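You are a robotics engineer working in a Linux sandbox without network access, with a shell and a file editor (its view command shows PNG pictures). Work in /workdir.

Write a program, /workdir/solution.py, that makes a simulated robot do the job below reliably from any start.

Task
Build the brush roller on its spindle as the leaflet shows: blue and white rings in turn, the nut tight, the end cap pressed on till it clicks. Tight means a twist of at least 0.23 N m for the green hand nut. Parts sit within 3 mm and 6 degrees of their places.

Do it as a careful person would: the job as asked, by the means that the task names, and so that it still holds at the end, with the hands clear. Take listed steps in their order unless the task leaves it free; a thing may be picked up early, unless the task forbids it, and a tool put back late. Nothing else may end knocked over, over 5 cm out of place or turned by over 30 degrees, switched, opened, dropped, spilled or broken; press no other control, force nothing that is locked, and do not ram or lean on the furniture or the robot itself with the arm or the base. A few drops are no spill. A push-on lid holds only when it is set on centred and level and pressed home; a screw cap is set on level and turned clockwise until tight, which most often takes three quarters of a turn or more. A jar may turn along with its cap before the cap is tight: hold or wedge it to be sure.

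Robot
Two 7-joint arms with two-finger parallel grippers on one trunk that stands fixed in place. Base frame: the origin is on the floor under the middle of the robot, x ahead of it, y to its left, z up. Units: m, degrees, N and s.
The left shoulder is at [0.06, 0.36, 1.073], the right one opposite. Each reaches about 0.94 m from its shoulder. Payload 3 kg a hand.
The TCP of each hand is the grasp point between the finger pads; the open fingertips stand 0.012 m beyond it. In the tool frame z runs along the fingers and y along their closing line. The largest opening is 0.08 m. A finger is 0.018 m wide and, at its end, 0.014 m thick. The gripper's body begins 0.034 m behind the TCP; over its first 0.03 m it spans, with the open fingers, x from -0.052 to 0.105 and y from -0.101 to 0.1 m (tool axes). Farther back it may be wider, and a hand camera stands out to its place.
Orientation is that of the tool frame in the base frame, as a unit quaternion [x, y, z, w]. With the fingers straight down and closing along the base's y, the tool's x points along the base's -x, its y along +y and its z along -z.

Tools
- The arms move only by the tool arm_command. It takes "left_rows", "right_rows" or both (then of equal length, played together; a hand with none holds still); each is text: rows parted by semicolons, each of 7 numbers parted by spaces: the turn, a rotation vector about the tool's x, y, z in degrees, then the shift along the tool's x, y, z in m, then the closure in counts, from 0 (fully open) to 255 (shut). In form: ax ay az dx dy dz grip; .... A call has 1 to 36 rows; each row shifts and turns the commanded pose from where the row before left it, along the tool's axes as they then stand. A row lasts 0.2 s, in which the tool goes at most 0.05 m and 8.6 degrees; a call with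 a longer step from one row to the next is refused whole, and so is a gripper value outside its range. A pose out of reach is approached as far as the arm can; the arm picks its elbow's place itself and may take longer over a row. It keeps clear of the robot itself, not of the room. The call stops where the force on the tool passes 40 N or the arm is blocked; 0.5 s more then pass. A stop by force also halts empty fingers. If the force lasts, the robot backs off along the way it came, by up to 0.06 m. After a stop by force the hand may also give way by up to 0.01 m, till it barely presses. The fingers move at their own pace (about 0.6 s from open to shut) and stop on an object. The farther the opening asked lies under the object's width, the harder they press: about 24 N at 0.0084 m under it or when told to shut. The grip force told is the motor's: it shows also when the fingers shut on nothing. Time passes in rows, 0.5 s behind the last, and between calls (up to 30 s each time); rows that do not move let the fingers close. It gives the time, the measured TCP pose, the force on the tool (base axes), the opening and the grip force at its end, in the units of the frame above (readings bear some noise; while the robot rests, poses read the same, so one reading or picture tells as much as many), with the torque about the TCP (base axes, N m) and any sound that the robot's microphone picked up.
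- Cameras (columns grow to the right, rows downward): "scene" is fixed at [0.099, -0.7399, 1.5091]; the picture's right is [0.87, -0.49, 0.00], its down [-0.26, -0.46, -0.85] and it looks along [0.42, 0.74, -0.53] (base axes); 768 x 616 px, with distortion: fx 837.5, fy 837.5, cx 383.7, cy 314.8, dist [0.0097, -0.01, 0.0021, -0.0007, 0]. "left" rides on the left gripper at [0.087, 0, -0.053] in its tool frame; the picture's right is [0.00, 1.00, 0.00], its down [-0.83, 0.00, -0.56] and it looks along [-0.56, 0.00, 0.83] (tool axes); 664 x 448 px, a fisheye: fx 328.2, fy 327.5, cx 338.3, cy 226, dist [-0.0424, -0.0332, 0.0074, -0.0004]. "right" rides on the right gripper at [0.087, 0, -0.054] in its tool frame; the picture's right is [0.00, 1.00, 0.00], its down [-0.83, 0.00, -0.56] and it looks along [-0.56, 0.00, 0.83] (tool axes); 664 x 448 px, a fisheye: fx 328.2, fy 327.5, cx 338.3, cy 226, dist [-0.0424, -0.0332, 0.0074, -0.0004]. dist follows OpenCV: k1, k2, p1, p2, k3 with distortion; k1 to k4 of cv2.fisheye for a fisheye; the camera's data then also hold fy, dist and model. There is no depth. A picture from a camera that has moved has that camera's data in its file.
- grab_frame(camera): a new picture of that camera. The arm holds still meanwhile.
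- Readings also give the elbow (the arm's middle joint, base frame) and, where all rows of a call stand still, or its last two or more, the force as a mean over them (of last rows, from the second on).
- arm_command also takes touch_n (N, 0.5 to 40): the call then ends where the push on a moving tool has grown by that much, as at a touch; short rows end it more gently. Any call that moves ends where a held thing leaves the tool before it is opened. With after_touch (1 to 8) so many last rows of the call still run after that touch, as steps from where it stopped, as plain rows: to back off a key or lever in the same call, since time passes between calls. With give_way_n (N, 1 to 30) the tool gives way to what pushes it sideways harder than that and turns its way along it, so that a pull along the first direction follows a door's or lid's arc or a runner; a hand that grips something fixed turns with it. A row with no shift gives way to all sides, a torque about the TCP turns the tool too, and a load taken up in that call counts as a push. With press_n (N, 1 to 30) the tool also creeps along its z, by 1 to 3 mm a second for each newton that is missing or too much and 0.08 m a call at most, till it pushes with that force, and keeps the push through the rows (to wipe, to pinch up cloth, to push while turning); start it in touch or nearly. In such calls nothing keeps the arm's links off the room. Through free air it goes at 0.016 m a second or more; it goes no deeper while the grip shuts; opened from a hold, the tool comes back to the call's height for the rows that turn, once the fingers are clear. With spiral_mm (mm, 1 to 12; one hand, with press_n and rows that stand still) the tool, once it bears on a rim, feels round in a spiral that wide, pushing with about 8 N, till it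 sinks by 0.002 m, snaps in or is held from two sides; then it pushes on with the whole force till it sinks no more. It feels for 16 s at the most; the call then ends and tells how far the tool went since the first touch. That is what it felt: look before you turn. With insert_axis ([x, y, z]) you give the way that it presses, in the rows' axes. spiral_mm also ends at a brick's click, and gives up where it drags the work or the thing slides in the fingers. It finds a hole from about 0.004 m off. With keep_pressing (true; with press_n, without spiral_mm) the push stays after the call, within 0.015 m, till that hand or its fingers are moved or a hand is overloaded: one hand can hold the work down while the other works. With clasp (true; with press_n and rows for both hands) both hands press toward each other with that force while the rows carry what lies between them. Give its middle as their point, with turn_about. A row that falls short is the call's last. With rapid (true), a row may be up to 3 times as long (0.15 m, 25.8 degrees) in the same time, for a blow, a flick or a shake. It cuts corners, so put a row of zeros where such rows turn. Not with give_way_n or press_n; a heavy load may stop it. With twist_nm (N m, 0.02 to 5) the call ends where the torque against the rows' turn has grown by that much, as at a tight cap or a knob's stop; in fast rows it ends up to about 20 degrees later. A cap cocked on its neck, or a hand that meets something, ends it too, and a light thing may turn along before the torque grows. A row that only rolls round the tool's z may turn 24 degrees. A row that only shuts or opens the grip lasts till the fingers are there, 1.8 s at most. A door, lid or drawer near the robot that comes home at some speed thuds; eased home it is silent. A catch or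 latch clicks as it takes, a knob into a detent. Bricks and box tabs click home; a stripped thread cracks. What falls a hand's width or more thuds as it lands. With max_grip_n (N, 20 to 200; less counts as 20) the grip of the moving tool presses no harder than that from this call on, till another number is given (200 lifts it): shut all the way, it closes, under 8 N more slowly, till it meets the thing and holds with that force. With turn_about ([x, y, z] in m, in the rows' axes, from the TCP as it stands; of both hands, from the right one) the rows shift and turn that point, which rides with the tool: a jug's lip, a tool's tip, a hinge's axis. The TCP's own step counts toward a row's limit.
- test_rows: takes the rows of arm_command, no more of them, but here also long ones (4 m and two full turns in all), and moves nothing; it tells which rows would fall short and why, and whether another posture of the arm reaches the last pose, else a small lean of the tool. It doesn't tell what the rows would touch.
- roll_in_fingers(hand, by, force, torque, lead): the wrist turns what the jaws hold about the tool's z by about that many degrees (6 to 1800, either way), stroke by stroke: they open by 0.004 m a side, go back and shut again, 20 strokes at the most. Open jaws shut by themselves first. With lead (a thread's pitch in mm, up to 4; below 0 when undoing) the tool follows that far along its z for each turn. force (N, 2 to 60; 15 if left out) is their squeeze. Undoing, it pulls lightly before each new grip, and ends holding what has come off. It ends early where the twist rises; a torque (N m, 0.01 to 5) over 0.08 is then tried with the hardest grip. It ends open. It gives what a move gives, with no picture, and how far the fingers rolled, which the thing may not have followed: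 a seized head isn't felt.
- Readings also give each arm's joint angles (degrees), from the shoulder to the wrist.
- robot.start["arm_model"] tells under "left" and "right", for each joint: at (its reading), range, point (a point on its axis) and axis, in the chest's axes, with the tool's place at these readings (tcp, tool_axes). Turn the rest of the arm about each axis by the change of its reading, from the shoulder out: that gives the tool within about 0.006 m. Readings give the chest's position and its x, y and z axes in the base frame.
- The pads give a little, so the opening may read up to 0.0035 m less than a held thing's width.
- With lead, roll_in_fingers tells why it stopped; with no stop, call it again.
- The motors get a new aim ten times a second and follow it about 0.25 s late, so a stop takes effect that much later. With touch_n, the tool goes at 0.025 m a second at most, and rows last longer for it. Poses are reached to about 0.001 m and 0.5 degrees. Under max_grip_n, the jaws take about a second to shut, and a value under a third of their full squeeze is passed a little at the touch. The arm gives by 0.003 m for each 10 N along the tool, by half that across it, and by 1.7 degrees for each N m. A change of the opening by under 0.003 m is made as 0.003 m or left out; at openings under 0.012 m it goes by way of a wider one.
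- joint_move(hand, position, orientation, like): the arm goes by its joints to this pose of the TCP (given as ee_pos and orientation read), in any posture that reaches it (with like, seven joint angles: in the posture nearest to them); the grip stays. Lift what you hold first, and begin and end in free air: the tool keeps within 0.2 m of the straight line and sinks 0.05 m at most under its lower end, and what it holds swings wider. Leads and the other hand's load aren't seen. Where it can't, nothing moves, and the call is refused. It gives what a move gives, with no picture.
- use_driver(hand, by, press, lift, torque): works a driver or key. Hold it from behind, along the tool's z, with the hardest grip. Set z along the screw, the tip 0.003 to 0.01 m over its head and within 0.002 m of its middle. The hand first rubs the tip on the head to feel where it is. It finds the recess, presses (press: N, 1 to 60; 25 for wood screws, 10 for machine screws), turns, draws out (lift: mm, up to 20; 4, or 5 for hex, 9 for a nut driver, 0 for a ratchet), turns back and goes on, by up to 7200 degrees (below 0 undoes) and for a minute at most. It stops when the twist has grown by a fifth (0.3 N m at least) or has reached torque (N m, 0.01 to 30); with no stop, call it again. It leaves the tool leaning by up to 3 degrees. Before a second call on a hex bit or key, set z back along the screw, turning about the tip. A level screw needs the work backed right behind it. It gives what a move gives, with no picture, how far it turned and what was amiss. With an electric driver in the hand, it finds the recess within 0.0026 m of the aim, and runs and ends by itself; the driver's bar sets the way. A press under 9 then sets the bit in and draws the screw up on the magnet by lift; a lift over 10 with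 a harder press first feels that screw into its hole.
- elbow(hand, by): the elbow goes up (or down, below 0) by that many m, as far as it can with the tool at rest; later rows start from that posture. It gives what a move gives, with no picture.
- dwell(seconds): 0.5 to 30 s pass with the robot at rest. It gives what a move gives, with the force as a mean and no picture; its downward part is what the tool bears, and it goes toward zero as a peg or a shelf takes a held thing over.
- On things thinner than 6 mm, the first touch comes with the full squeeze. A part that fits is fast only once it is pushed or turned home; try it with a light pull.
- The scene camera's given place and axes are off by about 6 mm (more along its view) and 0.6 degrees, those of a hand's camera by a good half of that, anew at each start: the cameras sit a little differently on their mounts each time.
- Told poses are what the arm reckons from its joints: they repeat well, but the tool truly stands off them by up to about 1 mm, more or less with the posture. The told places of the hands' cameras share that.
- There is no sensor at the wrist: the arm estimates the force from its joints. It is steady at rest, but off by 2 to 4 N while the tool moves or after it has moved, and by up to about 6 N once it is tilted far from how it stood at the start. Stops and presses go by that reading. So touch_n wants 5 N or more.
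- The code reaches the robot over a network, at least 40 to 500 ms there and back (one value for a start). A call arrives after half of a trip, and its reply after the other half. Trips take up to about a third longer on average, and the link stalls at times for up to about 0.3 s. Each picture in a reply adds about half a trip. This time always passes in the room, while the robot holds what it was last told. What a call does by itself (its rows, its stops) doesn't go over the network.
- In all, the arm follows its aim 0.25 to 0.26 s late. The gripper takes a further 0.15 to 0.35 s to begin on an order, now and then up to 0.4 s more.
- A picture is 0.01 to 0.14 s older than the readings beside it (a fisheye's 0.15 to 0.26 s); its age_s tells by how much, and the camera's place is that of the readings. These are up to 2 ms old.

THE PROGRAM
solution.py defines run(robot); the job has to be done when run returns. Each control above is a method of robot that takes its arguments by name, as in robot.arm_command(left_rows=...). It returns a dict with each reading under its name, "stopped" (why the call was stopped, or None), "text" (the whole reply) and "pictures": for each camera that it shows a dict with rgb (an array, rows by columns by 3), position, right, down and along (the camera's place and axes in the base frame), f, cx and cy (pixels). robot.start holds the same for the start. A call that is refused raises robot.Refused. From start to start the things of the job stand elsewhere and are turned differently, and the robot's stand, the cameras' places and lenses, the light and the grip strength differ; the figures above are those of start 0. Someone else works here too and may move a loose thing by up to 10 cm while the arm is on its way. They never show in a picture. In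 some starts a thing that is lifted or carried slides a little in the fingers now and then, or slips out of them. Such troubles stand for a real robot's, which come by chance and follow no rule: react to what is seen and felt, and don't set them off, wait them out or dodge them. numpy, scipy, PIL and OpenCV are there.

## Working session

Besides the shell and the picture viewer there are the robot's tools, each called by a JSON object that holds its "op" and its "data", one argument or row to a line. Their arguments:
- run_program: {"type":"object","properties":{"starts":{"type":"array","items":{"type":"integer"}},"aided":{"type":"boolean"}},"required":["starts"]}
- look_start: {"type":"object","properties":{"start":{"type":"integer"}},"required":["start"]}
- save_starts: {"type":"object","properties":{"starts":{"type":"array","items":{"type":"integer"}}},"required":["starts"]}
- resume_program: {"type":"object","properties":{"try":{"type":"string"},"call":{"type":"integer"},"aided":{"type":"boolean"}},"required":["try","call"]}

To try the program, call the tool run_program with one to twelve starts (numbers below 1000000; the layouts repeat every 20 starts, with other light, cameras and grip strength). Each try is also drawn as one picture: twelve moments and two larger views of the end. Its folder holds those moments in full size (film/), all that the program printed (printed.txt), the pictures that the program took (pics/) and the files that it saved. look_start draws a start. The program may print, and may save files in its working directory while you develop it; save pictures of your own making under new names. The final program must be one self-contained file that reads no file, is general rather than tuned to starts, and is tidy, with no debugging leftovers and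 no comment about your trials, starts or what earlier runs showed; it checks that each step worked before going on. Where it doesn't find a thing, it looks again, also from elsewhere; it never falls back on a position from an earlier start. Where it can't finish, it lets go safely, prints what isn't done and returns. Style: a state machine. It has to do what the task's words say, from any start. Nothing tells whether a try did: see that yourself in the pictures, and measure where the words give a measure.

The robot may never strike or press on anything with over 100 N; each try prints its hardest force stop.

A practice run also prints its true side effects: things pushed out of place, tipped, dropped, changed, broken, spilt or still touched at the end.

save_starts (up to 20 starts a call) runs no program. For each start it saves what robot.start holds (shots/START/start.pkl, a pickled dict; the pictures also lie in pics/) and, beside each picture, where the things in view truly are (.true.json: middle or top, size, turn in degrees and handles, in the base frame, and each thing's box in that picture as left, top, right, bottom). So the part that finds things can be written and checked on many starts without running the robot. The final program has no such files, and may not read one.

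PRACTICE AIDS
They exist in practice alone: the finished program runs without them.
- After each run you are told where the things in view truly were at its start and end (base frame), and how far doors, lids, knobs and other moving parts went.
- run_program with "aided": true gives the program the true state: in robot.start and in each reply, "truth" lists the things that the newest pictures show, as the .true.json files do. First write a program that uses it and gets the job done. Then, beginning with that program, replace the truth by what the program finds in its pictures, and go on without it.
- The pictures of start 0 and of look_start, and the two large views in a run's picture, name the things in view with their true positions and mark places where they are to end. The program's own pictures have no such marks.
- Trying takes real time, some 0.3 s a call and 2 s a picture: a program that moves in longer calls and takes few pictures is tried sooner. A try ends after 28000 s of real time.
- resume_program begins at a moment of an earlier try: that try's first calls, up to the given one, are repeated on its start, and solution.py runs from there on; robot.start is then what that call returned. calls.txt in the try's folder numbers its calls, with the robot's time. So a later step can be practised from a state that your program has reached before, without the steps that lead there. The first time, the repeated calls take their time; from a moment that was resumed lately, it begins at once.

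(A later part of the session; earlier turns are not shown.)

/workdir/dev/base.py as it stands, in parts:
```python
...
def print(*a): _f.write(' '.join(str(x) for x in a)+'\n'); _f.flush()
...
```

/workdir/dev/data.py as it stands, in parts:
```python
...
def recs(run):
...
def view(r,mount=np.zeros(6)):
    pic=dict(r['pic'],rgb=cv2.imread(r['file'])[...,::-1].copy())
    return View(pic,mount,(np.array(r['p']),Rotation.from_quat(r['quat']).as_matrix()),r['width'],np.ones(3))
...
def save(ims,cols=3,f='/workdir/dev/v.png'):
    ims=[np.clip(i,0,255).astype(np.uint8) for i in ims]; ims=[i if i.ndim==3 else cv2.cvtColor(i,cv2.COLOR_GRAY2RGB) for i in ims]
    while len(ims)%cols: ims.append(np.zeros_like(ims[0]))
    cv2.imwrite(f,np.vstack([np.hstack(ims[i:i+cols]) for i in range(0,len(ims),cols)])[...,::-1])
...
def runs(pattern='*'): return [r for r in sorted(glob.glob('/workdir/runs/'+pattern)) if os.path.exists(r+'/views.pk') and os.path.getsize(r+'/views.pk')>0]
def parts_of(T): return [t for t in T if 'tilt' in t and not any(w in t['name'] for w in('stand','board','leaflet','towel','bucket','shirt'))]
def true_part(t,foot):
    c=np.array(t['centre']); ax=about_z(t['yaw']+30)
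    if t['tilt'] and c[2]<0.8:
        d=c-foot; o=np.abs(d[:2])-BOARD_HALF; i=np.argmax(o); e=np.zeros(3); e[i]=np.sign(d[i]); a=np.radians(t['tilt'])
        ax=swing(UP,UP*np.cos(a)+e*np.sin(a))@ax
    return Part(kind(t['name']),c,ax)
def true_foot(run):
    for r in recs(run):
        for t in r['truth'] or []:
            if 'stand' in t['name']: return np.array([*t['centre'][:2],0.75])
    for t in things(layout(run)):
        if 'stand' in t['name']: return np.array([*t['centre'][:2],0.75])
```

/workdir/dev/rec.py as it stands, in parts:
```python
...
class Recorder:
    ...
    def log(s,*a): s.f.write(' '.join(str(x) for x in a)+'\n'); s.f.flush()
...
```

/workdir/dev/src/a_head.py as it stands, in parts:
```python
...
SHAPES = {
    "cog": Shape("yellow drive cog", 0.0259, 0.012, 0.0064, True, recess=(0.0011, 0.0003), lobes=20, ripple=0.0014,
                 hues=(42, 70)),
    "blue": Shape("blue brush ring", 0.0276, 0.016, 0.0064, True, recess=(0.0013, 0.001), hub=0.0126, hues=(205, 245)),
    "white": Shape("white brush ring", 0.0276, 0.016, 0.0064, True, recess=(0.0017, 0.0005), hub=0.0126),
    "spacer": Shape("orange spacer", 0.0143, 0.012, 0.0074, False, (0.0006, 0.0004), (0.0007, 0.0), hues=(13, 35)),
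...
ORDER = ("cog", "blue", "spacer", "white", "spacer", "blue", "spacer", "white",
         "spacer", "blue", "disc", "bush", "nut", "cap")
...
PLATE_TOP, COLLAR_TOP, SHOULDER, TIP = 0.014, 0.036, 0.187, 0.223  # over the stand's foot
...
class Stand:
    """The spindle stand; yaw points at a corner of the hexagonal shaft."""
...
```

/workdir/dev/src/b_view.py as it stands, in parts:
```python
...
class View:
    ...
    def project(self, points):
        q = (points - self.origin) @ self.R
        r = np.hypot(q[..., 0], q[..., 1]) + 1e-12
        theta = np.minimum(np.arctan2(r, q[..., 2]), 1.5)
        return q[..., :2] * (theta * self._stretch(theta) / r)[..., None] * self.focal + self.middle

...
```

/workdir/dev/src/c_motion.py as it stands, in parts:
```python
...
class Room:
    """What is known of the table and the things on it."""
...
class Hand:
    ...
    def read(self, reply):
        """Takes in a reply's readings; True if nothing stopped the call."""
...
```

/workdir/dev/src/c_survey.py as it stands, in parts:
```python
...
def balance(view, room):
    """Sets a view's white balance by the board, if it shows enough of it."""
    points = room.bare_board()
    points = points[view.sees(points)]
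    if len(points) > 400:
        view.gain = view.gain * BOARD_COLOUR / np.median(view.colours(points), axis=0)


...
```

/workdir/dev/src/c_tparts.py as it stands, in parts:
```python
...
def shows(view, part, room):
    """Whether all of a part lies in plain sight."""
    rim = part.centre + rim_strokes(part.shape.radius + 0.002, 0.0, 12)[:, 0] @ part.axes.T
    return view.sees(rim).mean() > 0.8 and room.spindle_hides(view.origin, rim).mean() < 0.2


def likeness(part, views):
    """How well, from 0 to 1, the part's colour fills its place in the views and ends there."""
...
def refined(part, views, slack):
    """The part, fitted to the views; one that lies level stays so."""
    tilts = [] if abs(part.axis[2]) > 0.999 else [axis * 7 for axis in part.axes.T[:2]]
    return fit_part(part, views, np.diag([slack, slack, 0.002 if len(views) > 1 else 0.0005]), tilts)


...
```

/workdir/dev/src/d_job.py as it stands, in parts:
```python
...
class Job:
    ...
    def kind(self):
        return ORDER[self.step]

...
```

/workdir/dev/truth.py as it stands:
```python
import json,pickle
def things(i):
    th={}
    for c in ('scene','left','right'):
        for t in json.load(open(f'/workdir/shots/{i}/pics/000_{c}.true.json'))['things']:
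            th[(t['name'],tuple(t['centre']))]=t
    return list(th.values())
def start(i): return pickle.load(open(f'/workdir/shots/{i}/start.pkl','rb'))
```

```bash
cd /workdir/dev && cat > tnut.py <<'E'
from data import *
for run in runs(sys.argv[1]):
    R=recs(run); out=[]
    for r in R:
        if r['tag'].startswith(('12 nut check','12 nut tighten','13 cap align')):
            T=[t for t in r['truth'] or [] if 'nut' in t['name']]
            if T and T[0]['centre'][2]>0.9: out.append((T[0]['yaw'],T[0]['centre'][2]))
    S=[t['yaw'] for t in R[-1]['truth'] or [] if 'stand' in t['name']]
    if out: print(run[-12:],out[0],out[-1],'turned',(out[0][0]-out[-1][0]+180)%360-180,'stand',S)
E
python tnut.py '0[01][92]*'; grep -B3 -A3 "twist_nm" ../runs/012_start71/log.txt | cut -c1-200;  grep -B3 -A3 "twist_nm" ../runs/012_start43/log.txt | cut -c1-200
```

```text
/009_start12 (-170.0, 0.964) (166.0, 0.956) turned 24.0 stand [-90.0]
/009_start20 (-70.0, 0.964) (-99.0, 0.956) turned 29.0 stand [-91.0]
/012_start43 (-136.0, 0.964) (-160.0, 0.956) turned 24.0 stand [-90.0]
/012_start57 (140.0, 0.964) (122.0, 0.956) turned 18.0 stand [-90.0]
/012_start66 (-95.0, 0.964) (-117.0, 0.956) turned 22.0 stand [-90.0]
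/012_start69 (-131.0, 0.964) (-152.0, 0.956) turned 21.0 stand [-90.0]
/012_start71 (27.0, 0.964) (4.0, 0.956) turned 23.0 stand [-90.0]
/012_start79 (29.0, 0.964) (8.0, 0.956) turned 21.0 stand [-90.0]
#397 850s l roll{'by': 1800, 'force': 20, 'torque': 0.299, 'lead': 1.25} p=[0.6401, 0.0352, 0.9618] e=[-158.4, 0.7, -0.2] F=[0.9, -0.5, -0.6] Mz=0.05 w=0.0536 g=0.2 STOP the twist at the wrist rose to
#398 852s l  p=[0.6401, 0.0351, 0.962] e=[4.0, -0.6, 0.3] F=[-0.2, -0.5, 0.4] Mz=0.1 w=0.0505 g=0.0  
#399 854s l  p=[0.64, 0.0351, 0.9619] e=[3.6, -0.7, 0.3] F=[0.1, -0.5, 0.3] Mz=0.06 w=0.035 g=44.6  
#400 856s l {'twist_nm': 0.23} p=[0.64, 0.0351, 0.9619] e=[2.9, -0.7, 0.3] F=[0.9, -1.7, 0.1] Mz=-0.25 w=0.035 g=44.1 STOP  the torque grew by the amount asked 
#401 857s l {'twist_nm': 0.3} p=[0.6401, 0.0351, 0.9619] e=[1.7, -0.7, 0.3] F=[-1.2, 1.3, 1.6] Mz=-0.12 w=0.035 g=43.8 STOP  the torque grew by the amount asked 
===== 12 nut release 2
#402 858s l  p=[0.6401, 0.0351, 0.9619] e=[2.3, -0.7, 0.3] F=[0.1, -0.6, 0.1] Mz=0.01 w=0.0509 g=0.0  
#403 860s l  p=[0.6397, 0.0354, 1.0227] e=[2.3, -0.6, 0.3] F=[-0.3, -0.7, -0.6] Mz=0.01 w=0.0509 g=0.0  
#383 682s r roll{'by': 1800, 'force': 20, 'torque': 0.299, 'lead': 1.25} p=[0.6401, 0.0843, 0.9594] e=[68.4, 0.3, 0.2] F=[0.3, -0.5, 1.1] Mz=0.08 w=0.0535 g=0.1 STOP the twist at the wrist rose to the
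#384 684s r  p=[0.64, 0.0844, 0.9594] e=[178.3, -0.3, 0.3] F=[-0.1, 1.4, -0.2] Mz=0.07 w=0.0506 g=0.0  
#385 685s r  p=[0.6399, 0.0847, 0.9594] e=[178.3, -0.3, 0.3] F=[-0.7, -0.6, 0.8] Mz=0.04 w=0.0353 g=28.9  
#386 686s r {'twist_nm': 0.23} p=[0.6401, 0.0847, 0.9594] e=[177.8, -0.3, 0.2] F=[0.8, 0.9, 1.4] Mz=-0.22 w=0.035 g=29.3 STOP  the torque grew by the amount asked 
#387 687s r {'twist_nm': 0.3} p=[0.6402, 0.0847, 0.9594] e=[176.9, -0.3, 0.1] F=[0.3, 1.3, -0.2] Mz=-0.04 w=0.035 g=29.0 STOP  the torque grew by the amount asked 
===== 12 nut release 2
#388 688s r  p=[0.6401, 0.0848, 0.9593] e=[177.4, -0.3, 0.0] F=[-0.9, 1.7, -0.3] Mz=0.14 w=0.0511 g=0.0  
#389 690s r  p=[0.6394, 0.0846, 1.0229] e=[177.4, -0.3, 0.0] F=[-0.7, 1.0, -0.2] Mz=0.1 w=0.0511 g=0.2  
```

```bash
cd /workdir && cat > dev/e8.py <<'E'
import numpy as np
from scipy.spatial.transform import Rotation
def run(robot):
    out=open('log.txt','w')
    h='left' if robot.start['left_width']<0.04 else 'right'
    def truth():
        T=robot.grab_frame(camera='scene')['truth']
        return [[t['yaw'] for t in T if k in t['name']][:1] for k in('nut','stand','disc','bush')]
    def st(L,tr=True):
        e=Rotation.from_quat(L[h+'_orientation']).as_matrix(); x=[l for l in L['text'].split('\n') if l.startswith('heard')]
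        return f"{np.degrees(np.arctan2(e[1,1],e[0,1])):.1f} {L[h+'_moment'][2]} {L[h+'_width']} {truth() if tr else ''} {x or ''}"
    Z=';0 0 0 0 0 0 255'*3
    def go(a): return robot.arm_command(**{h+'_rows':f'0 0 {a} 0 0 0 255'+Z})
    print('start',truth(),file=out)
    for i in range(8): print('back',st(go(-5),i%2),file=out,flush=True)
    for i in range(90): print('fwd',st(go(1.25),i%5==4),file=out,flush=True)
E
cp dev/e8.py solution.py
```

```text
(no output)
```

{"op": "resume_program", "data": {
  "try": "012_start71",
  "call": 401,
  "aided": true
}}

```text
start 71: the program ran to its end; ended at 1038 s after 121 calls; force stops 0; side effects: br nut is still touched; picture: runs/013_start71/film.png
truly, at the start (base frame, m): yellow drive cog middle [0.479, 0.348, 0.751], turned 1.0 degrees; stiff blue brush ring middle [0.683, 0.358, 0.758], turned 171.0 degrees; orange spacer middle [0.514, 0.281, 0.756], turned -44.0 degrees; soft white brush ring middle [0.687, -0.249, 0.758], turned -139.0 degrees; orange spacer middle [0.76, 0.135, 0.756], turned 68.0 degrees; stiff blue brush ring middle [0.758, 0.269, 0.758], turned 177.0 degrees; orange spacer middle [0.73, -0.139, 0.756], turned 70.0 degrees; soft white brush ring middle [0.568, -0.123, 0.758], turned 32.0 degrees; orange spacer middle [0.544, 0.0, 0.756], turned 31.0 degrees; stiff blue brush ring middle [0.676, 0.268, 0.758], turned -5.0 degrees; black guard disc middle [0.658, -0.104, 0.754], turned 16.0 degrees; brass bush middle [0.551, 0.166, 0.756], turned 53.0 degrees; green hand nut middle [0.76, 0.039, 0.757], turned 148.0 degrees; red end cap middle [0.789, -0.11, 0.747], turned 129.0 degrees; spindle stand middle [0.64, 0.035, 0.861], turned -90.0 degrees; scrubber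 roller kit board middle [0.64, 0.035, 0.745], turned -90.0 degrees
truly, at the end (base frame, m): yellow drive cog middle [0.638, 0.037, 0.792], turned -33.0 degrees; stiff blue brush ring middle [0.639, 0.037, 0.917], turned 147.0 degrees; orange spacer middle [0.639, 0.038, 0.903], turned -33.0 degrees; soft white brush ring middle [0.639, 0.037, 0.834], turned -93.0 degrees; orange spacer middle [0.639, 0.036, 0.82], turned 68.0 degrees; stiff blue brush ring middle [0.638, 0.038, 0.861], turned 147.0 degrees; orange spacer middle [0.639, 0.037, 0.875], turned 87.0 degrees; soft white brush ring middle [0.639, 0.037, 0.889], turned 27.0 degrees; orange spacer middle [0.638, 0.037, 0.847], turned 47.0 degrees; stiff blue brush ring middle [0.638, 0.037, 0.806], turned -33.0 degrees; black guard disc middle [0.639, 0.037, 0.929], turned 28.0 degrees; brass bush middle [0.638, 0.037, 0.943], turned 48.0 degrees; green hand nut middle [0.639, 0.037, 0.956], turned -27.0 degrees; red end cap middle [0.789, -0.11, 0.747], turned 129.0 degrees; spindle stand middle [0.639, 0.037, 0.861], turned -93.0 degrees; scrubber roller kit board middle [0.64, 0.036, 0.745], turned -90.0 degrees
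```

```bash
cd /workdir && python - <<'E'
L=open('runs/013_start71/log.txt').read().strip().split('\n')
print('\n'.join(L[:9]))
F=L[9:]
for i in range(0,len(F),5):
    g=[l.split() for l in F[i:i+5]]
    print([x[2] for x in g], round(sum(float(x[2]) for x in g)/5,2), F[i+4], [l for l in F[i:i+5] if 'heard' in l] or '')
E
```

```text
start [[4.0], [-90.0], [31.0], [53.0]]
back 97.2 -0.02 0.035  
back 102.1 -0.04 0.035 [[15.0], [-90.0], [31.0], [53.0]] 
back 107.4 -0.02 0.035  
back 112.5 0.04 0.035 [[25.0], [-90.0], [31.0], [53.0]] 
back 117.5 0.04 0.035  
back 122.3 0.09 0.035 [[35.0], [-90.0], [31.0], [53.0]] 
back 127.5 0.1 0.035  
back 132.3 0.13 0.035 [[45.0], [-90.0], [31.0], [53.0]] 
['0.05', '0.08', '0.08', '0.07', '0.06'] 0.07 fwd 126.5 0.06 0.035 [[39.0], [-90.0], [31.0], [53.0]]  
['0.08', '0.05', '0.09', '0.12', '0.07'] 0.08 fwd 120.3 0.07 0.035 [[33.0], [-90.0], [31.0], [53.0]]  
['0.04', '0.02', '0.11', '0.04', '0.04'] 0.05 fwd 114.0 0.04 0.035 [[27.0], [-90.0], [31.0], [53.0]]  
['0.02', '0.09', '0.12', '0.11', '0.12'] 0.09 fwd 107.8 0.12 0.035 [[21.0], [-90.0], [31.0], [53.0]]  
['0.12', '0.24', '0.18', '0.21', '0.22'] 0.19 fwd 101.5 0.22 0.035 [[16.0], [-90.0], [31.0], [53.0]]  
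['0.22', '0.14', '0.15', '0.11', '0.19'] 0.16 fwd 95.3 0.19 0.035 [[11.0], [-90.0], [31.0], [52.0]]  
['0.3', '0.3', '0.25', '0.23', '0.26'] 0.27 fwd 89.0 0.26 0.0346 [[8.0], [-90.0], [31.0], [52.0]]  
['0.23', '0.12', '0.3', '0.42', '0.28'] 0.27 fwd 82.9 0.28 0.0342 [[6.0], [-90.0], [31.0], [52.0]]  
['0.36', '0.35', '0.41', '0.4', '0.55'] 0.41 fwd 76.7 0.55 0.0342 [[1.0], [-90.0], [31.0], [52.0]]  
['0.45', '0.48', '0.4', '0.46', '0.48'] 0.45 fwd 70.7 0.48 0.0342 [[-4.0], [-90.0], [31.0], [52.0]]  
['0.74', '0.56', '0.76', '0.65', '0.52'] 0.65 fwd 64.5 0.52 0.0342 [[-9.0], [-90.0], [31.0], [52.0]]  
['0.88', '0.65', '0.4', '0.77', '0.69'] 0.68 fwd 58.7 0.69 0.0342 [[-15.0], [-91.0], [30.0], [51.0]]  
['0.56', '0.77', '0.68', '0.71', '0.6'] 0.66 fwd 52.4 0.6 0.0346 [[-20.0], [-92.0], [29.0], [50.0]]  
['0.81', '0.91', '0.54', '0.54', '0.71'] 0.7 fwd 46.0 0.71 0.035 [[-23.0], [-92.0], [29.0], [49.0]]  
['0.61', '0.62', '0.59', '0.5', '0.25'] 0.51 fwd 39.6 0.25 0.035 [[-24.0], [-93.0], [28.0], [49.0]]  
['0.5', '0.28', '0.47', '0.41', '0.48'] 0.43 fwd 33.1 0.48 0.0353 [[-26.0], [-93.0], [28.0], [49.0]]  
['0.42', '0.39', '0.44', '0.28', '0.23'] 0.35 fwd 26.7 0.23 0.035 [[-27.0], [-93.0], [28.0], [48.0]]  
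['0.16', '0.36', '0.22', '0.09', '0.19'] 0.2 fwd 20.5 0.19 0.0342 [[-27.0], [-93.0], [28.0], [48.0]] 
```

```bash
cd /workdir
grep -A28 "3 white choose 1" runs/012_start66/log.txt | grep -v "^#.* [lr]  p=" | cut -c1-220; echo ....; grep -A200 "7 white choose 1" runs/012_start66/log.txt | grep -E "^   |=====" | cut -c1-220 | head -50
```

```text
===== 3 white choose 1
   plan_grasp 0.4s white [0.5459, -0.1838, 0.7556] tilt=0 q=0.50 -> right yaw=20 lean=0 open=0.071 cost=1.1
   plan_grasp 24.9s white [0.7462, -0.0155, 0.7566] tilt=0 q=0.47 -> right yaw=36 lean=-12 open=0.080 cost=9.0
===== 3 white approach 1
#106 191s l join p=[0.42, 0.4697, 1.1005] e=[-0.0, -0.1, 0.2] F=[1.0, -0.4, 0.3] Mz=-0.1 w=0.08 g=0.0  
#107 194s r join p=[0.7498, -0.0229, 1.0615] e=[36.0, -12.1, -0.1] F=[2.1, 0.0, 0.8] Mz=0.0 w=0.08 g=0.0  
#109 look r 3 white approach
#111 look r 3 white approach
#113 look r 3 white approach
   still_there 0.1s GONE
   identify 0.3s no white [0.884 0.16  0.739]
   identify 0.2s no white [0.774 0.006 0.739]
   identify 0.2s no white [0.996 0.296 0.739]
   identify 0.2s no white [0.996 0.16  0.739]
   identify 0.0s no white [0.686 0.004 0.739]
   identify 0.3s no white [0.91  0.182 0.739]
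   identify 0.0s no white [0.852 0.148 0.739]
   identify 0.3s no white [0.934 0.218 0.739]
===== 3 white withdraw 1
===== 3 white choose 2
===== 3 white search 1
#115 208s r join p=[0.4196, -0.4703, 1.1003] e=[-0.2, -0.1, -0.1] F=[1.8, 2.0, 0.4] Mz=-0.09 w=0.08 g=0.1  
#117 look r 3 white search
....
===== 7 white choose 1
   plan_grasp 22.8s white [0.7472, -0.015, 0.7552] tilt=0 q=0.47 -> right yaw=30 lean=-12 open=0.080 cost=10.8
===== 7 white approach 1
   still_there 0.1s GONE
   identify 0.3s no white [ 0.774 -0.002  0.739]
   identify 0.0s no white [0.9   0.162 0.739]
   identify 0.2s no white [0.998 0.274 0.739]
   identify 0.3s no white [0.926 0.184 0.739]
   identify 0.0s no white [0.682 0.004 0.739]
   identify 0.2s no white [0.998 0.152 0.739]
   identify 0.1s no white [0.966 0.164 0.739]
   identify 0.2s no white [0.964 0.23  0.739]
===== 7 white withdraw 1
===== 7 white choose 2
===== 7 white search 1
   track_stand 0.2s [0.6402, -0.0146, 0.7488] yaw=0.1
   identify 0.2s white [0.7471, -0.0146, 0.7548] tilt=0 q=0.43 err=[0.1, 1.4, -3.2] tilt=0 
===== 7 white choose 3
   plan_grasp 21.9s white [0.7471, -0.0146, 0.7548] tilt=0 q=0.43 -> left yaw=-30 lean=-12 open=0.080 cost=10.7
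===== 7 white approach 2
   still_there 0.1s GONE
   identify 0.2s no white [ 0.998 -0.314  0.739]
   identify 0.2s no white [ 0.794 -0.09   0.739]
   identify 0.1s white [0.7733, -0.0533, 0.7609] tilt=37 q=0.30 err=[26.3, -37.3, 2.9] tilt=0 [(37, np.float64(0.3), 0.54), (16, np.float64(0.27), 0.42)]
===== 7 white withdraw 2
===== 7 white choose 4
   plan_grasp 2.7s white [0.7733, -0.0533, 0.7609] tilt=37 q=0.30 -> right yaw=-175 lean=52 open=0.071 cost=10.7
===== 7 white approach 3
   still_there 0.1s GONE
   identify 0.1s white [0.7465, -0.0134, 0.7567] tilt=0 q=0.51 err=[-0.5, 2.6, -1.3] tilt=0 
===== 7 white withdraw 3
===== 7 white choose 5
   plan_grasp 19.9s white [0.7465, -0.0134, 0.7567] tilt=0 q=0.51 -> left yaw=-30 lean=-12 open=0.080 cost=9.4
===== 7 white approach 4
   still_there 0.1s GONE
   identify 0.2s no white [ 0.998 -0.316  0.739]
   identify 0.2s no white [ 0.796 -0.098  0.739]
   identify 0.1s no white [ 0.792 -0.064  0.739]
   identify 0.0s no white [ 0.694 -0.06   0.739]
   identify 0.0s no white [0.998 0.154 0.739]
   identify 0.0s no white [ 0.966 -0.304  0.739]
   identify 0.0s no white [ 0.78  -0.294  0.739]
===== 7 white withdraw 4
===== 7 white choose 6
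===== 7 white search 2
   track_stand 0.1s [0.6402, -0.0146, 0.7488] yaw=0.1
   identify 0.3s white [0.7477, -0.0168, 0.7548] tilt=0 q=0.43 err=[0.7, -0.8, -3.2] tilt=0 
===== 7 white choose 7
   plan_grasp 8.4s white [0.7477, -0.0168, 0.7548] tilt=0 q=0.43 -> right yaw=-48 lean=24 open=0.063 cost=11.2
===== 7 white approach 5
```

```bash
cd /workdir && grep -A22 "12 nut choose 1" runs/012_start79/log.txt | cut -c1-200;  grep -A12 "12 nut align 1" runs/012_start79/log.txt | cut -c1-200; grep -A200 "13 cap lost 1" runs/012_start69/log.txt | grep -E "^   |=====" | cut -c1-250 | head -24
```

```text
===== 12 nut choose 1
   plan_grasp 0.4s nut [0.8233, 0.0193, 0.7565] tilt=0 q=0.52 -> right yaw=-170 lean=20 open=0.051 cost=8.2
===== 12 nut approach 1
#348 512s l join p=[0.4198, 0.4702, 1.1002] e=[-0.2, -0.1, -0.1] F=[0.8, 0.7, -0.4] Mz=-0.06 w=0.0799 g=0.0  
#349 516s r join p=[0.8207, 0.0187, 1.0628] e=[-169.8, 19.9, 0.1] F=[0.2, 0.3, 0.6] Mz=0.24 w=0.0799 g=0.1  
#350 517s r  p=[0.8207, 0.0186, 1.0628] e=[-169.9, 19.9, 0.2] F=[0.3, 0.3, 0.8] Mz=0.25 w=0.051 g=0.1  
#351 look r 12 nut approach
#352 519s r  p=[0.8211, 0.0207, 0.8573] e=[-170.0, 20.1, -0.3] F=[-0.6, 0.0, 0.8] Mz=0.16 w=0.051 g=0.0  
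#353 look r 12 nut approach
#354 521s r  p=[0.8203, 0.0188, 0.801] e=[-170.2, 20.1, -0.3] F=[-0.5, -0.1, 0.6] Mz=0.24 w=0.051 g=0.0  
#355 look r 12 nut approach
   identify 0.4s nut [0.8214, 0.0198, 0.7575] tilt=0 q=0.51 err=[-0.6, 0.8, 0.5] tilt=0 [(0, np.float64(0.51), 0.98), (72, np.float64(0.31), 0.98), (74, np.float64(0.3), 0.99), (109, np.float64(0.26),
===== 12 nut take 1
#356 524s r {'touch_n': 7} p=[0.8192, 0.0187, 0.7679] e=[-169.9, 19.8, 0.2] F=[-0.1, -0.2, 1.6] Mz=0.22 w=0.051 g=0.1  
#357 525s r  p=[0.8192, 0.0189, 0.7677] e=[-169.9, 19.8, 0.2] F=[0.2, -0.2, 0.9] Mz=0.23 w=0.0347 g=43.1  
===== 12 nut withdraw 1
#358 528s r  p=[0.8187, 0.0185, 1.0634] e=[-169.9, 20.1, 0.3] F=[-0.7, -0.3, 0.6] Mz=0.27 w=0.0347 g=42.9  
===== 12 nut align 1
#359 joint_move REFUSED it found no way there; nothing moved
#360 531s r  p=[0.6933, 0.0515, 1.0742] e=[-91.2, 20.0, 0.3] F=[0.0, 0.5, 1.1] Mz=0.17 w=0.0347 g=43.1  ['right hand out of reach, approached as far as the arm can: row 12 (row 12: joint 7 at its end 
===== 12 nut align 2
#361 joint_move REFUSED it found no way there; nothing moved
#362 532s r  p=[0.6931, 0.0514, 1.0738] e=[-91.3, 20.2, 0.3] F=[0.0, 0.6, 1.0] Mz=0.21 w=0.0347 g=43.0  ['right hand out of reach, approached as far as the arm can: row 1 (row 1: joint 7 at its end (1
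===== 12 nut align 1
#359 joint_move REFUSED it found no way there; nothing moved
#360 531s r  p=[0.6933, 0.0515, 1.0742] e=[-91.2, 20.0, 0.3] F=[0.0, 0.5, 1.1] Mz=0.17 w=0.0347 g=43.1  ['right hand out of reach, approached as far as the arm can: row 12 (row 12: joint 7 at its end 
===== 12 nut align 2
#361 joint_move REFUSED it found no way there; nothing moved
#362 532s r  p=[0.6931, 0.0514, 1.0738] e=[-91.3, 20.2, 0.3] F=[0.0, 0.6, 1.0] Mz=0.21 w=0.0347 g=43.0  ['right hand out of reach, approached as far as the arm can: row 1 (row 1: joint 7 at its end (1
===== 12 nut align 3
#363 joint_move REFUSED it found no way there; nothing moved
#364 533s r  p=[0.6931, 0.0514, 1.0738] e=[-91.3, 20.2, 0.3] F=[-0.1, 0.6, 0.8] Mz=0.21 w=0.0347 g=43.1  ['right hand out of reach, approached as far as the arm can: row 1 (row 1: joint 7 at its end (
===== 12 nut align 4
#365 541s r join p=[0.6583, 0.0598, 1.0772] e=[-70.1, 19.8, 0.1] F=[-0.9, 0.7, 0.2] Mz=0.07 w=0.0347 g=43.4  
#366 542s r  p=[0.6617, 0.038, 1.0207] e=[-70.5, 19.7, 0.0] F=[-0.2, 0.5, 1.4] Mz=0.15 w=0.0347 g=43.4  
#367 look r 12 nut align
===== 13 cap lost 1
===== 13 cap check 1
   track_stand 0.0s [0.6404, 0.0348, 0.7501] yaw=0.1
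   find_on_spindle 0.1s NONE
   track_stand 0.0s [0.6404, 0.0348, 0.7501] yaw=0.1
   find_on_spindle 0.0s NONE
   track_stand 0.1s [0.6404, 0.0348, 0.7501] yaw=0.1
   find_on_spindle 0.1s NONE
   identify 0.4s cap [0.8171, -0.1673, 0.7482] tilt=88 q=0.58 err=[1.1, -0.3, 0.2] tilt=90 [(0, np.float64(0.56), 0.98), (88, np.float64(0.58), 1.0), (87, np.float64(0.58), 1.0), (84, np.float64(0.57), 0.98)]
===== 13 cap choose 2
   plan_grasp 0.1s cap [0.8171, -0.1673, 0.7482] tilt=88 q=0.58 -> NONE
===== 13 cap search 1
   track_stand 0.1s [0.6404, 0.0348, 0.7501] yaw=0.0
   identify 0.6s cap [0.8167, -0.1672, 0.7482] tilt=87 q=0.59 err=[0.7, -0.2, 0.2] tilt=90 [(0, np.float64(0.57), 0.98), (87, np.float64(0.59), 1.0), (98, np.float64(0.59), 0.99), (89, np.float64(0.59), 1.0)]
===== 13 cap choose 3
   plan_grasp 0.1s cap [0.8167, -0.1672, 0.7482] tilt=87 q=0.59 -> NONE
===== 13 cap search 2
   track_stand 0.1s [0.6404, 0.0348, 0.7501] yaw=0.1
   identify 0.6s cap [0.8171, -0.1675, 0.7477] tilt=87 q=0.58 err=[1.1, -0.5, -0.3] tilt=90 [(0, np.float64(0.56), 0.98), (87, np.float64(0.58), 1.0), (87, np.float64(0.58), 0.99), (97, np.float64(0.58), 0.98)]
===== 13 cap choose 4
   plan_grasp 0.1s cap [0.8171, -0.1675, 0.7477] tilt=87 q=0.58 -> NONE
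===== 13 cap search 3
   track_stand 0.1s [0.6404, 0.0348, 0.7501] yaw=-0.1
   identify 0.6s cap [0.8169, -0.1668, 0.748] tilt=88 q=0.60 err=[0.9, 0.2, -0.0] tilt=90 [(0, np.float64(0.59), 0.98), (88, np.float64(0.6), 1.0), (96, np.float64(0.6), 0.98), (95, np.float64(0.6), 0.98)]
```

```bash
cd /workdir/dev && cat > t23.py <<'E'
from data import *
import ast
def mounts(run):
    L=open(run+'/log.txt').read().strip().split('\n')[-1]
    m=ast.literal_eval(L.split('mounts')[1]); return dict(left=np.array(m[0])/1000,right=np.array(m[1])/1000)
def crop(v,c,half=60,z=3):
    u=v.project(np.array(c)).round().astype(int); im=cv2.copyMakeBorder(v.rgb,400,400,400,400,0)
    return cv2.resize(im[u[1]+400-half:u[1]+400+half,u[0]+400-half:u[0]+400+half],None,fx=z,fy=z,interpolation=cv2.INTER_CUBIC)
if __name__=='__main__':
    run='/workdir/runs/012_start66'; M=mounts(run); R=recs(run)
    A=[r for r in R if r['tag']=='7 white approach']; print([r['n'] for r in A])
    ims=[crop(view(r,M[r['hand']]),[0.747,-0.016,0.758],150,1.2) for r in A[:5]]
    run='/workdir/runs/012_start69'; M=mounts(run); R=recs(run)
    A=[r for r in R if r['tag']=='13 cap search']
    ims+=[crop(view(r,M[r['hand']]),[0.816,-0.167,0.748],20,9) for r in A[:6]][1:]
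    save(ims,5)
E
python t23.py
```

```text
[255, 257, 259, 277, 279, 281, 286, 291, 293, 295, 313, 315, 317]
```

View /workdir/dev/v.png

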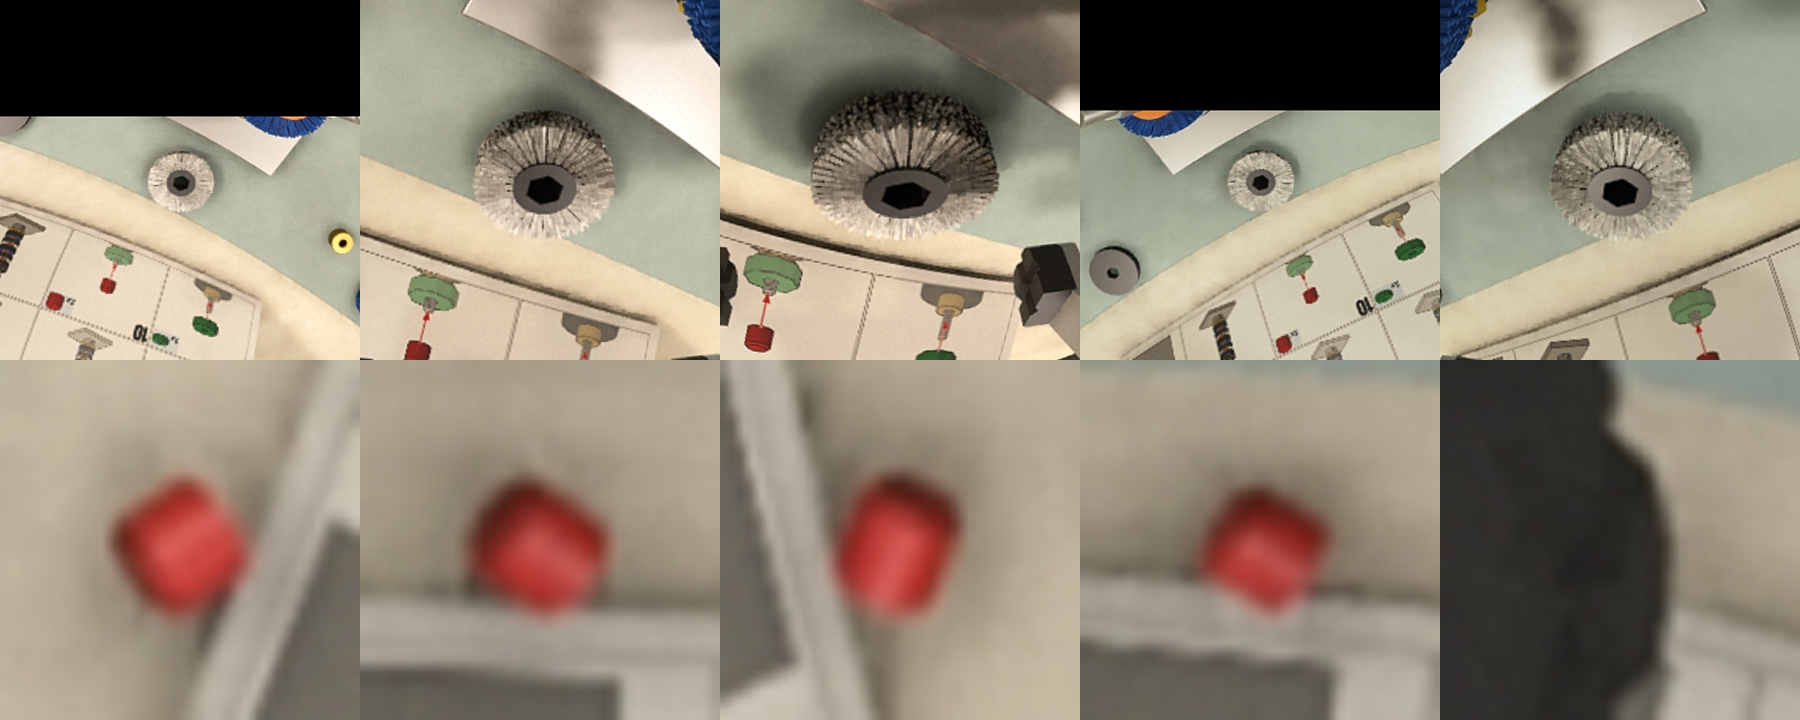

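```bash
cd /workdir/dev && cat > t24.py <<'E'
from t23 import *
import collections
rng=np.random.default_rng(0)
def room_of(run):
    room=Room(); foot=true_foot(run); room.stand=Stand(foot,0); room.board=Stand(foot.copy(),0); return room
def stack_at(i):
    s=COLLAR_TOP
    for k in ORDER[:i]: s=SHOULDER if k=='disc' else s+SHAPES[k].height
    return s
def approaches(run,kinds):
    """(kind, room, views, true part) of each approach that got to its third look"""
    M=mounts(run); R=recs(run); room=room_of(run); gain={'left':np.ones(3),'right':np.ones(3)}; group=[]
    for r in R:
        i,k,s=r['tag'].split(); 
        v=view(r,M[r['hand']]); v.gain=gain[r['hand']]; balance(v,room); gain[r['hand']]=v.gain
        if s!='approach' or k not in kinds: group=[]; continue
        if r['p'][2]>1.0: group=[]
        group.append(v)
        if len(group)==3:
            T=[true_part(t,room.stand.foot) for t in parts_of(r['truth']) if kind(t['name'])==k]
            p=min(T,key=lambda p:np.linalg.norm(p.centre-r['p'])); room.stack=stack_at(int(i))
            yield k,room,group,p
if __name__=='__main__':
  S=collections.defaultdict(list)
  for run in runs(sys.argv[1]):
    for k,room,V,p in approaches(run,('white','disc','bush','cap')):
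        row=[]
        for v in V:
            s=refined(p,[v],0.003); row+=[s.quality,likeness(s,[v]),np.linalg.norm(s.centre-p.centre)*1000]
        bad=[]
        for j in range(3):
            a=rng.uniform(0,6.3); q=replace(p,centre=p.centre+rng.uniform(0.02,0.07)*np.array([np.cos(a),np.sin(a),0]))
            v=V[j]
            if shows(v,q,room): s=refined(q,[v],0.003); bad.append((round(s.quality,2),round(likeness(s,[v]),2)))
        S[k].append(row)
        if k=='white': print(run[-7:],np.round(row,2),V[2].gain.round(2),str(bad).replace('np.float64',''))
  for k in S: print(k,np.min(S[k],0).round(2),np.max(S[k],0).round(2)[2::3])
E
python t24.py '012*'
```

```text
start43 [0.03 0.   2.45 0.02 0.   0.54 0.4  0.96 5.92] [1.14 1.13 1.11] [((0.04), 0.0), ((0.02), 0.0)]
start43 [0.46 1.   0.74 0.46 0.96 0.61 0.44 0.84 1.29] [1.18 1.18 1.17] [((0.06), -0.09), ((0.07), 0.03), ((0.15), 0.18)]
start43 [0.47 1.   1.48 0.45 0.96 1.19 0.46 0.86 1.03] [1.14 1.12 1.09] [((0.17), 0.12), ((0.13), 0.14), ((0.11), -0.1)]
start57 [0.51 1.   1.04 0.49 0.93 1.1  0.48 0.86 1.21] [0.99 1.   1.06] [((0.07), -0.01), ((0.08), 0.16), ((0.16), 0.17)]
start57 [0.51 1.   0.92 0.47 0.98 0.84 0.46 0.88 0.95] [1.01 1.02 1.08] [((0.13), 0.18), ((0.07), 0.0)]
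start66 [0.53 0.98 1.09 0.45 0.68 1.31 0.49 0.34 1.91] [0.89 0.98 1.06] [((0.05), 0.08), ((0.18), -0.02)]
start66 [0.5  0.96 1.01 0.45 0.82 0.8  0.51 0.5  0.91] [0.98 1.05 1.15] [((0.12), 0.1)]
start66 [0.5  1.   0.53 0.49 0.94 1.14 0.46 0.71 2.17] [0.84 0.92 1.  ] [((0.05), 0.15), ((0.05), 0.13), ((0.06), -0.06)]
start66 [0.51 0.93 0.7  0.46 0.61 1.8  0.49 0.5  2.03] [0.86 0.95 1.03] [((0.02), -0.04), ((0.24), -0.05)]
start66 [0.51 0.96 1.18 0.44 0.84 0.41 0.5  0.42 0.78] [0.98 1.05 1.15] [((0.06), 0.27), ((0.19), -0.12), ((0.2), 0.08)]
start66 [0.49 1.   0.97 0.45 0.85 0.75 0.5  0.47 0.92] [0.97 1.03 1.14] [((0.05), -0.03), ((0.12), -0.08), ((0.28), -0.0)]
start66 [0.49 0.94 2.28 0.46 0.89 2.54 0.45 0.84 2.22] [0.89 0.98 1.07] [((0.04), 0.09), ((0.07), 0.06)]
start69 [0.48 1.   0.95 0.46 0.92 0.86 0.44 0.82 0.74] [1.25 1.27 1.33] [((0.14), 0.1), ((0.11), 0.04), ((0.12), 0.05)]
start69 [0.48 1.   0.86 0.47 0.91 0.73 0.46 0.81 1.  ] [1.19 1.21 1.26] [((0.07), 0.09), ((0.13), -0.07), ((0.03), -0.08)]
start71 [0.45 1.   0.41 0.44 0.96 0.85 0.43 0.85 0.67] [1.1  1.12 1.16] [((0.15), 0.1), ((0.13), 0.2), ((0.11), 0.11)]
start71 [0.46 1.   0.45 0.43 0.92 0.45 0.43 0.79 0.77] [1.01 1.05 1.08] [((0.08), 0.0), ((0.06), 0.22)]
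start79 [0.5  1.   0.94 0.47 0.92 0.54 0.46 0.8  1.22] [1.08 1.15 1.27] [((0.08), 0.01), ((0.08), -0.09)]
start79 [0.5  1.   0.78 0.49 0.93 0.48 0.46 0.8  0.61] [1.08 1.14 1.26] [((0.21), 0.15), ((0.04), 0.06), ((0.11), -0.13)]
white [0.03 0.   0.41 0.02 0.   0.41 0.4  0.34 0.61] [2.45 2.54 5.92]
disc [0.34 1.   0.28 0.43 1.   0.65 0.48 0.83 0.5 ] [1.11 1.06 1.29]
bush [0.57 1.   0.99 0.56 1.   0.66 0.56 0.96 0.52] [1.79 1.32 1.22]
cap [0.61 1.   0.43 0.58 1.   0.82 0.55 1.   0.16] [1.78 2.17 1.85]
```

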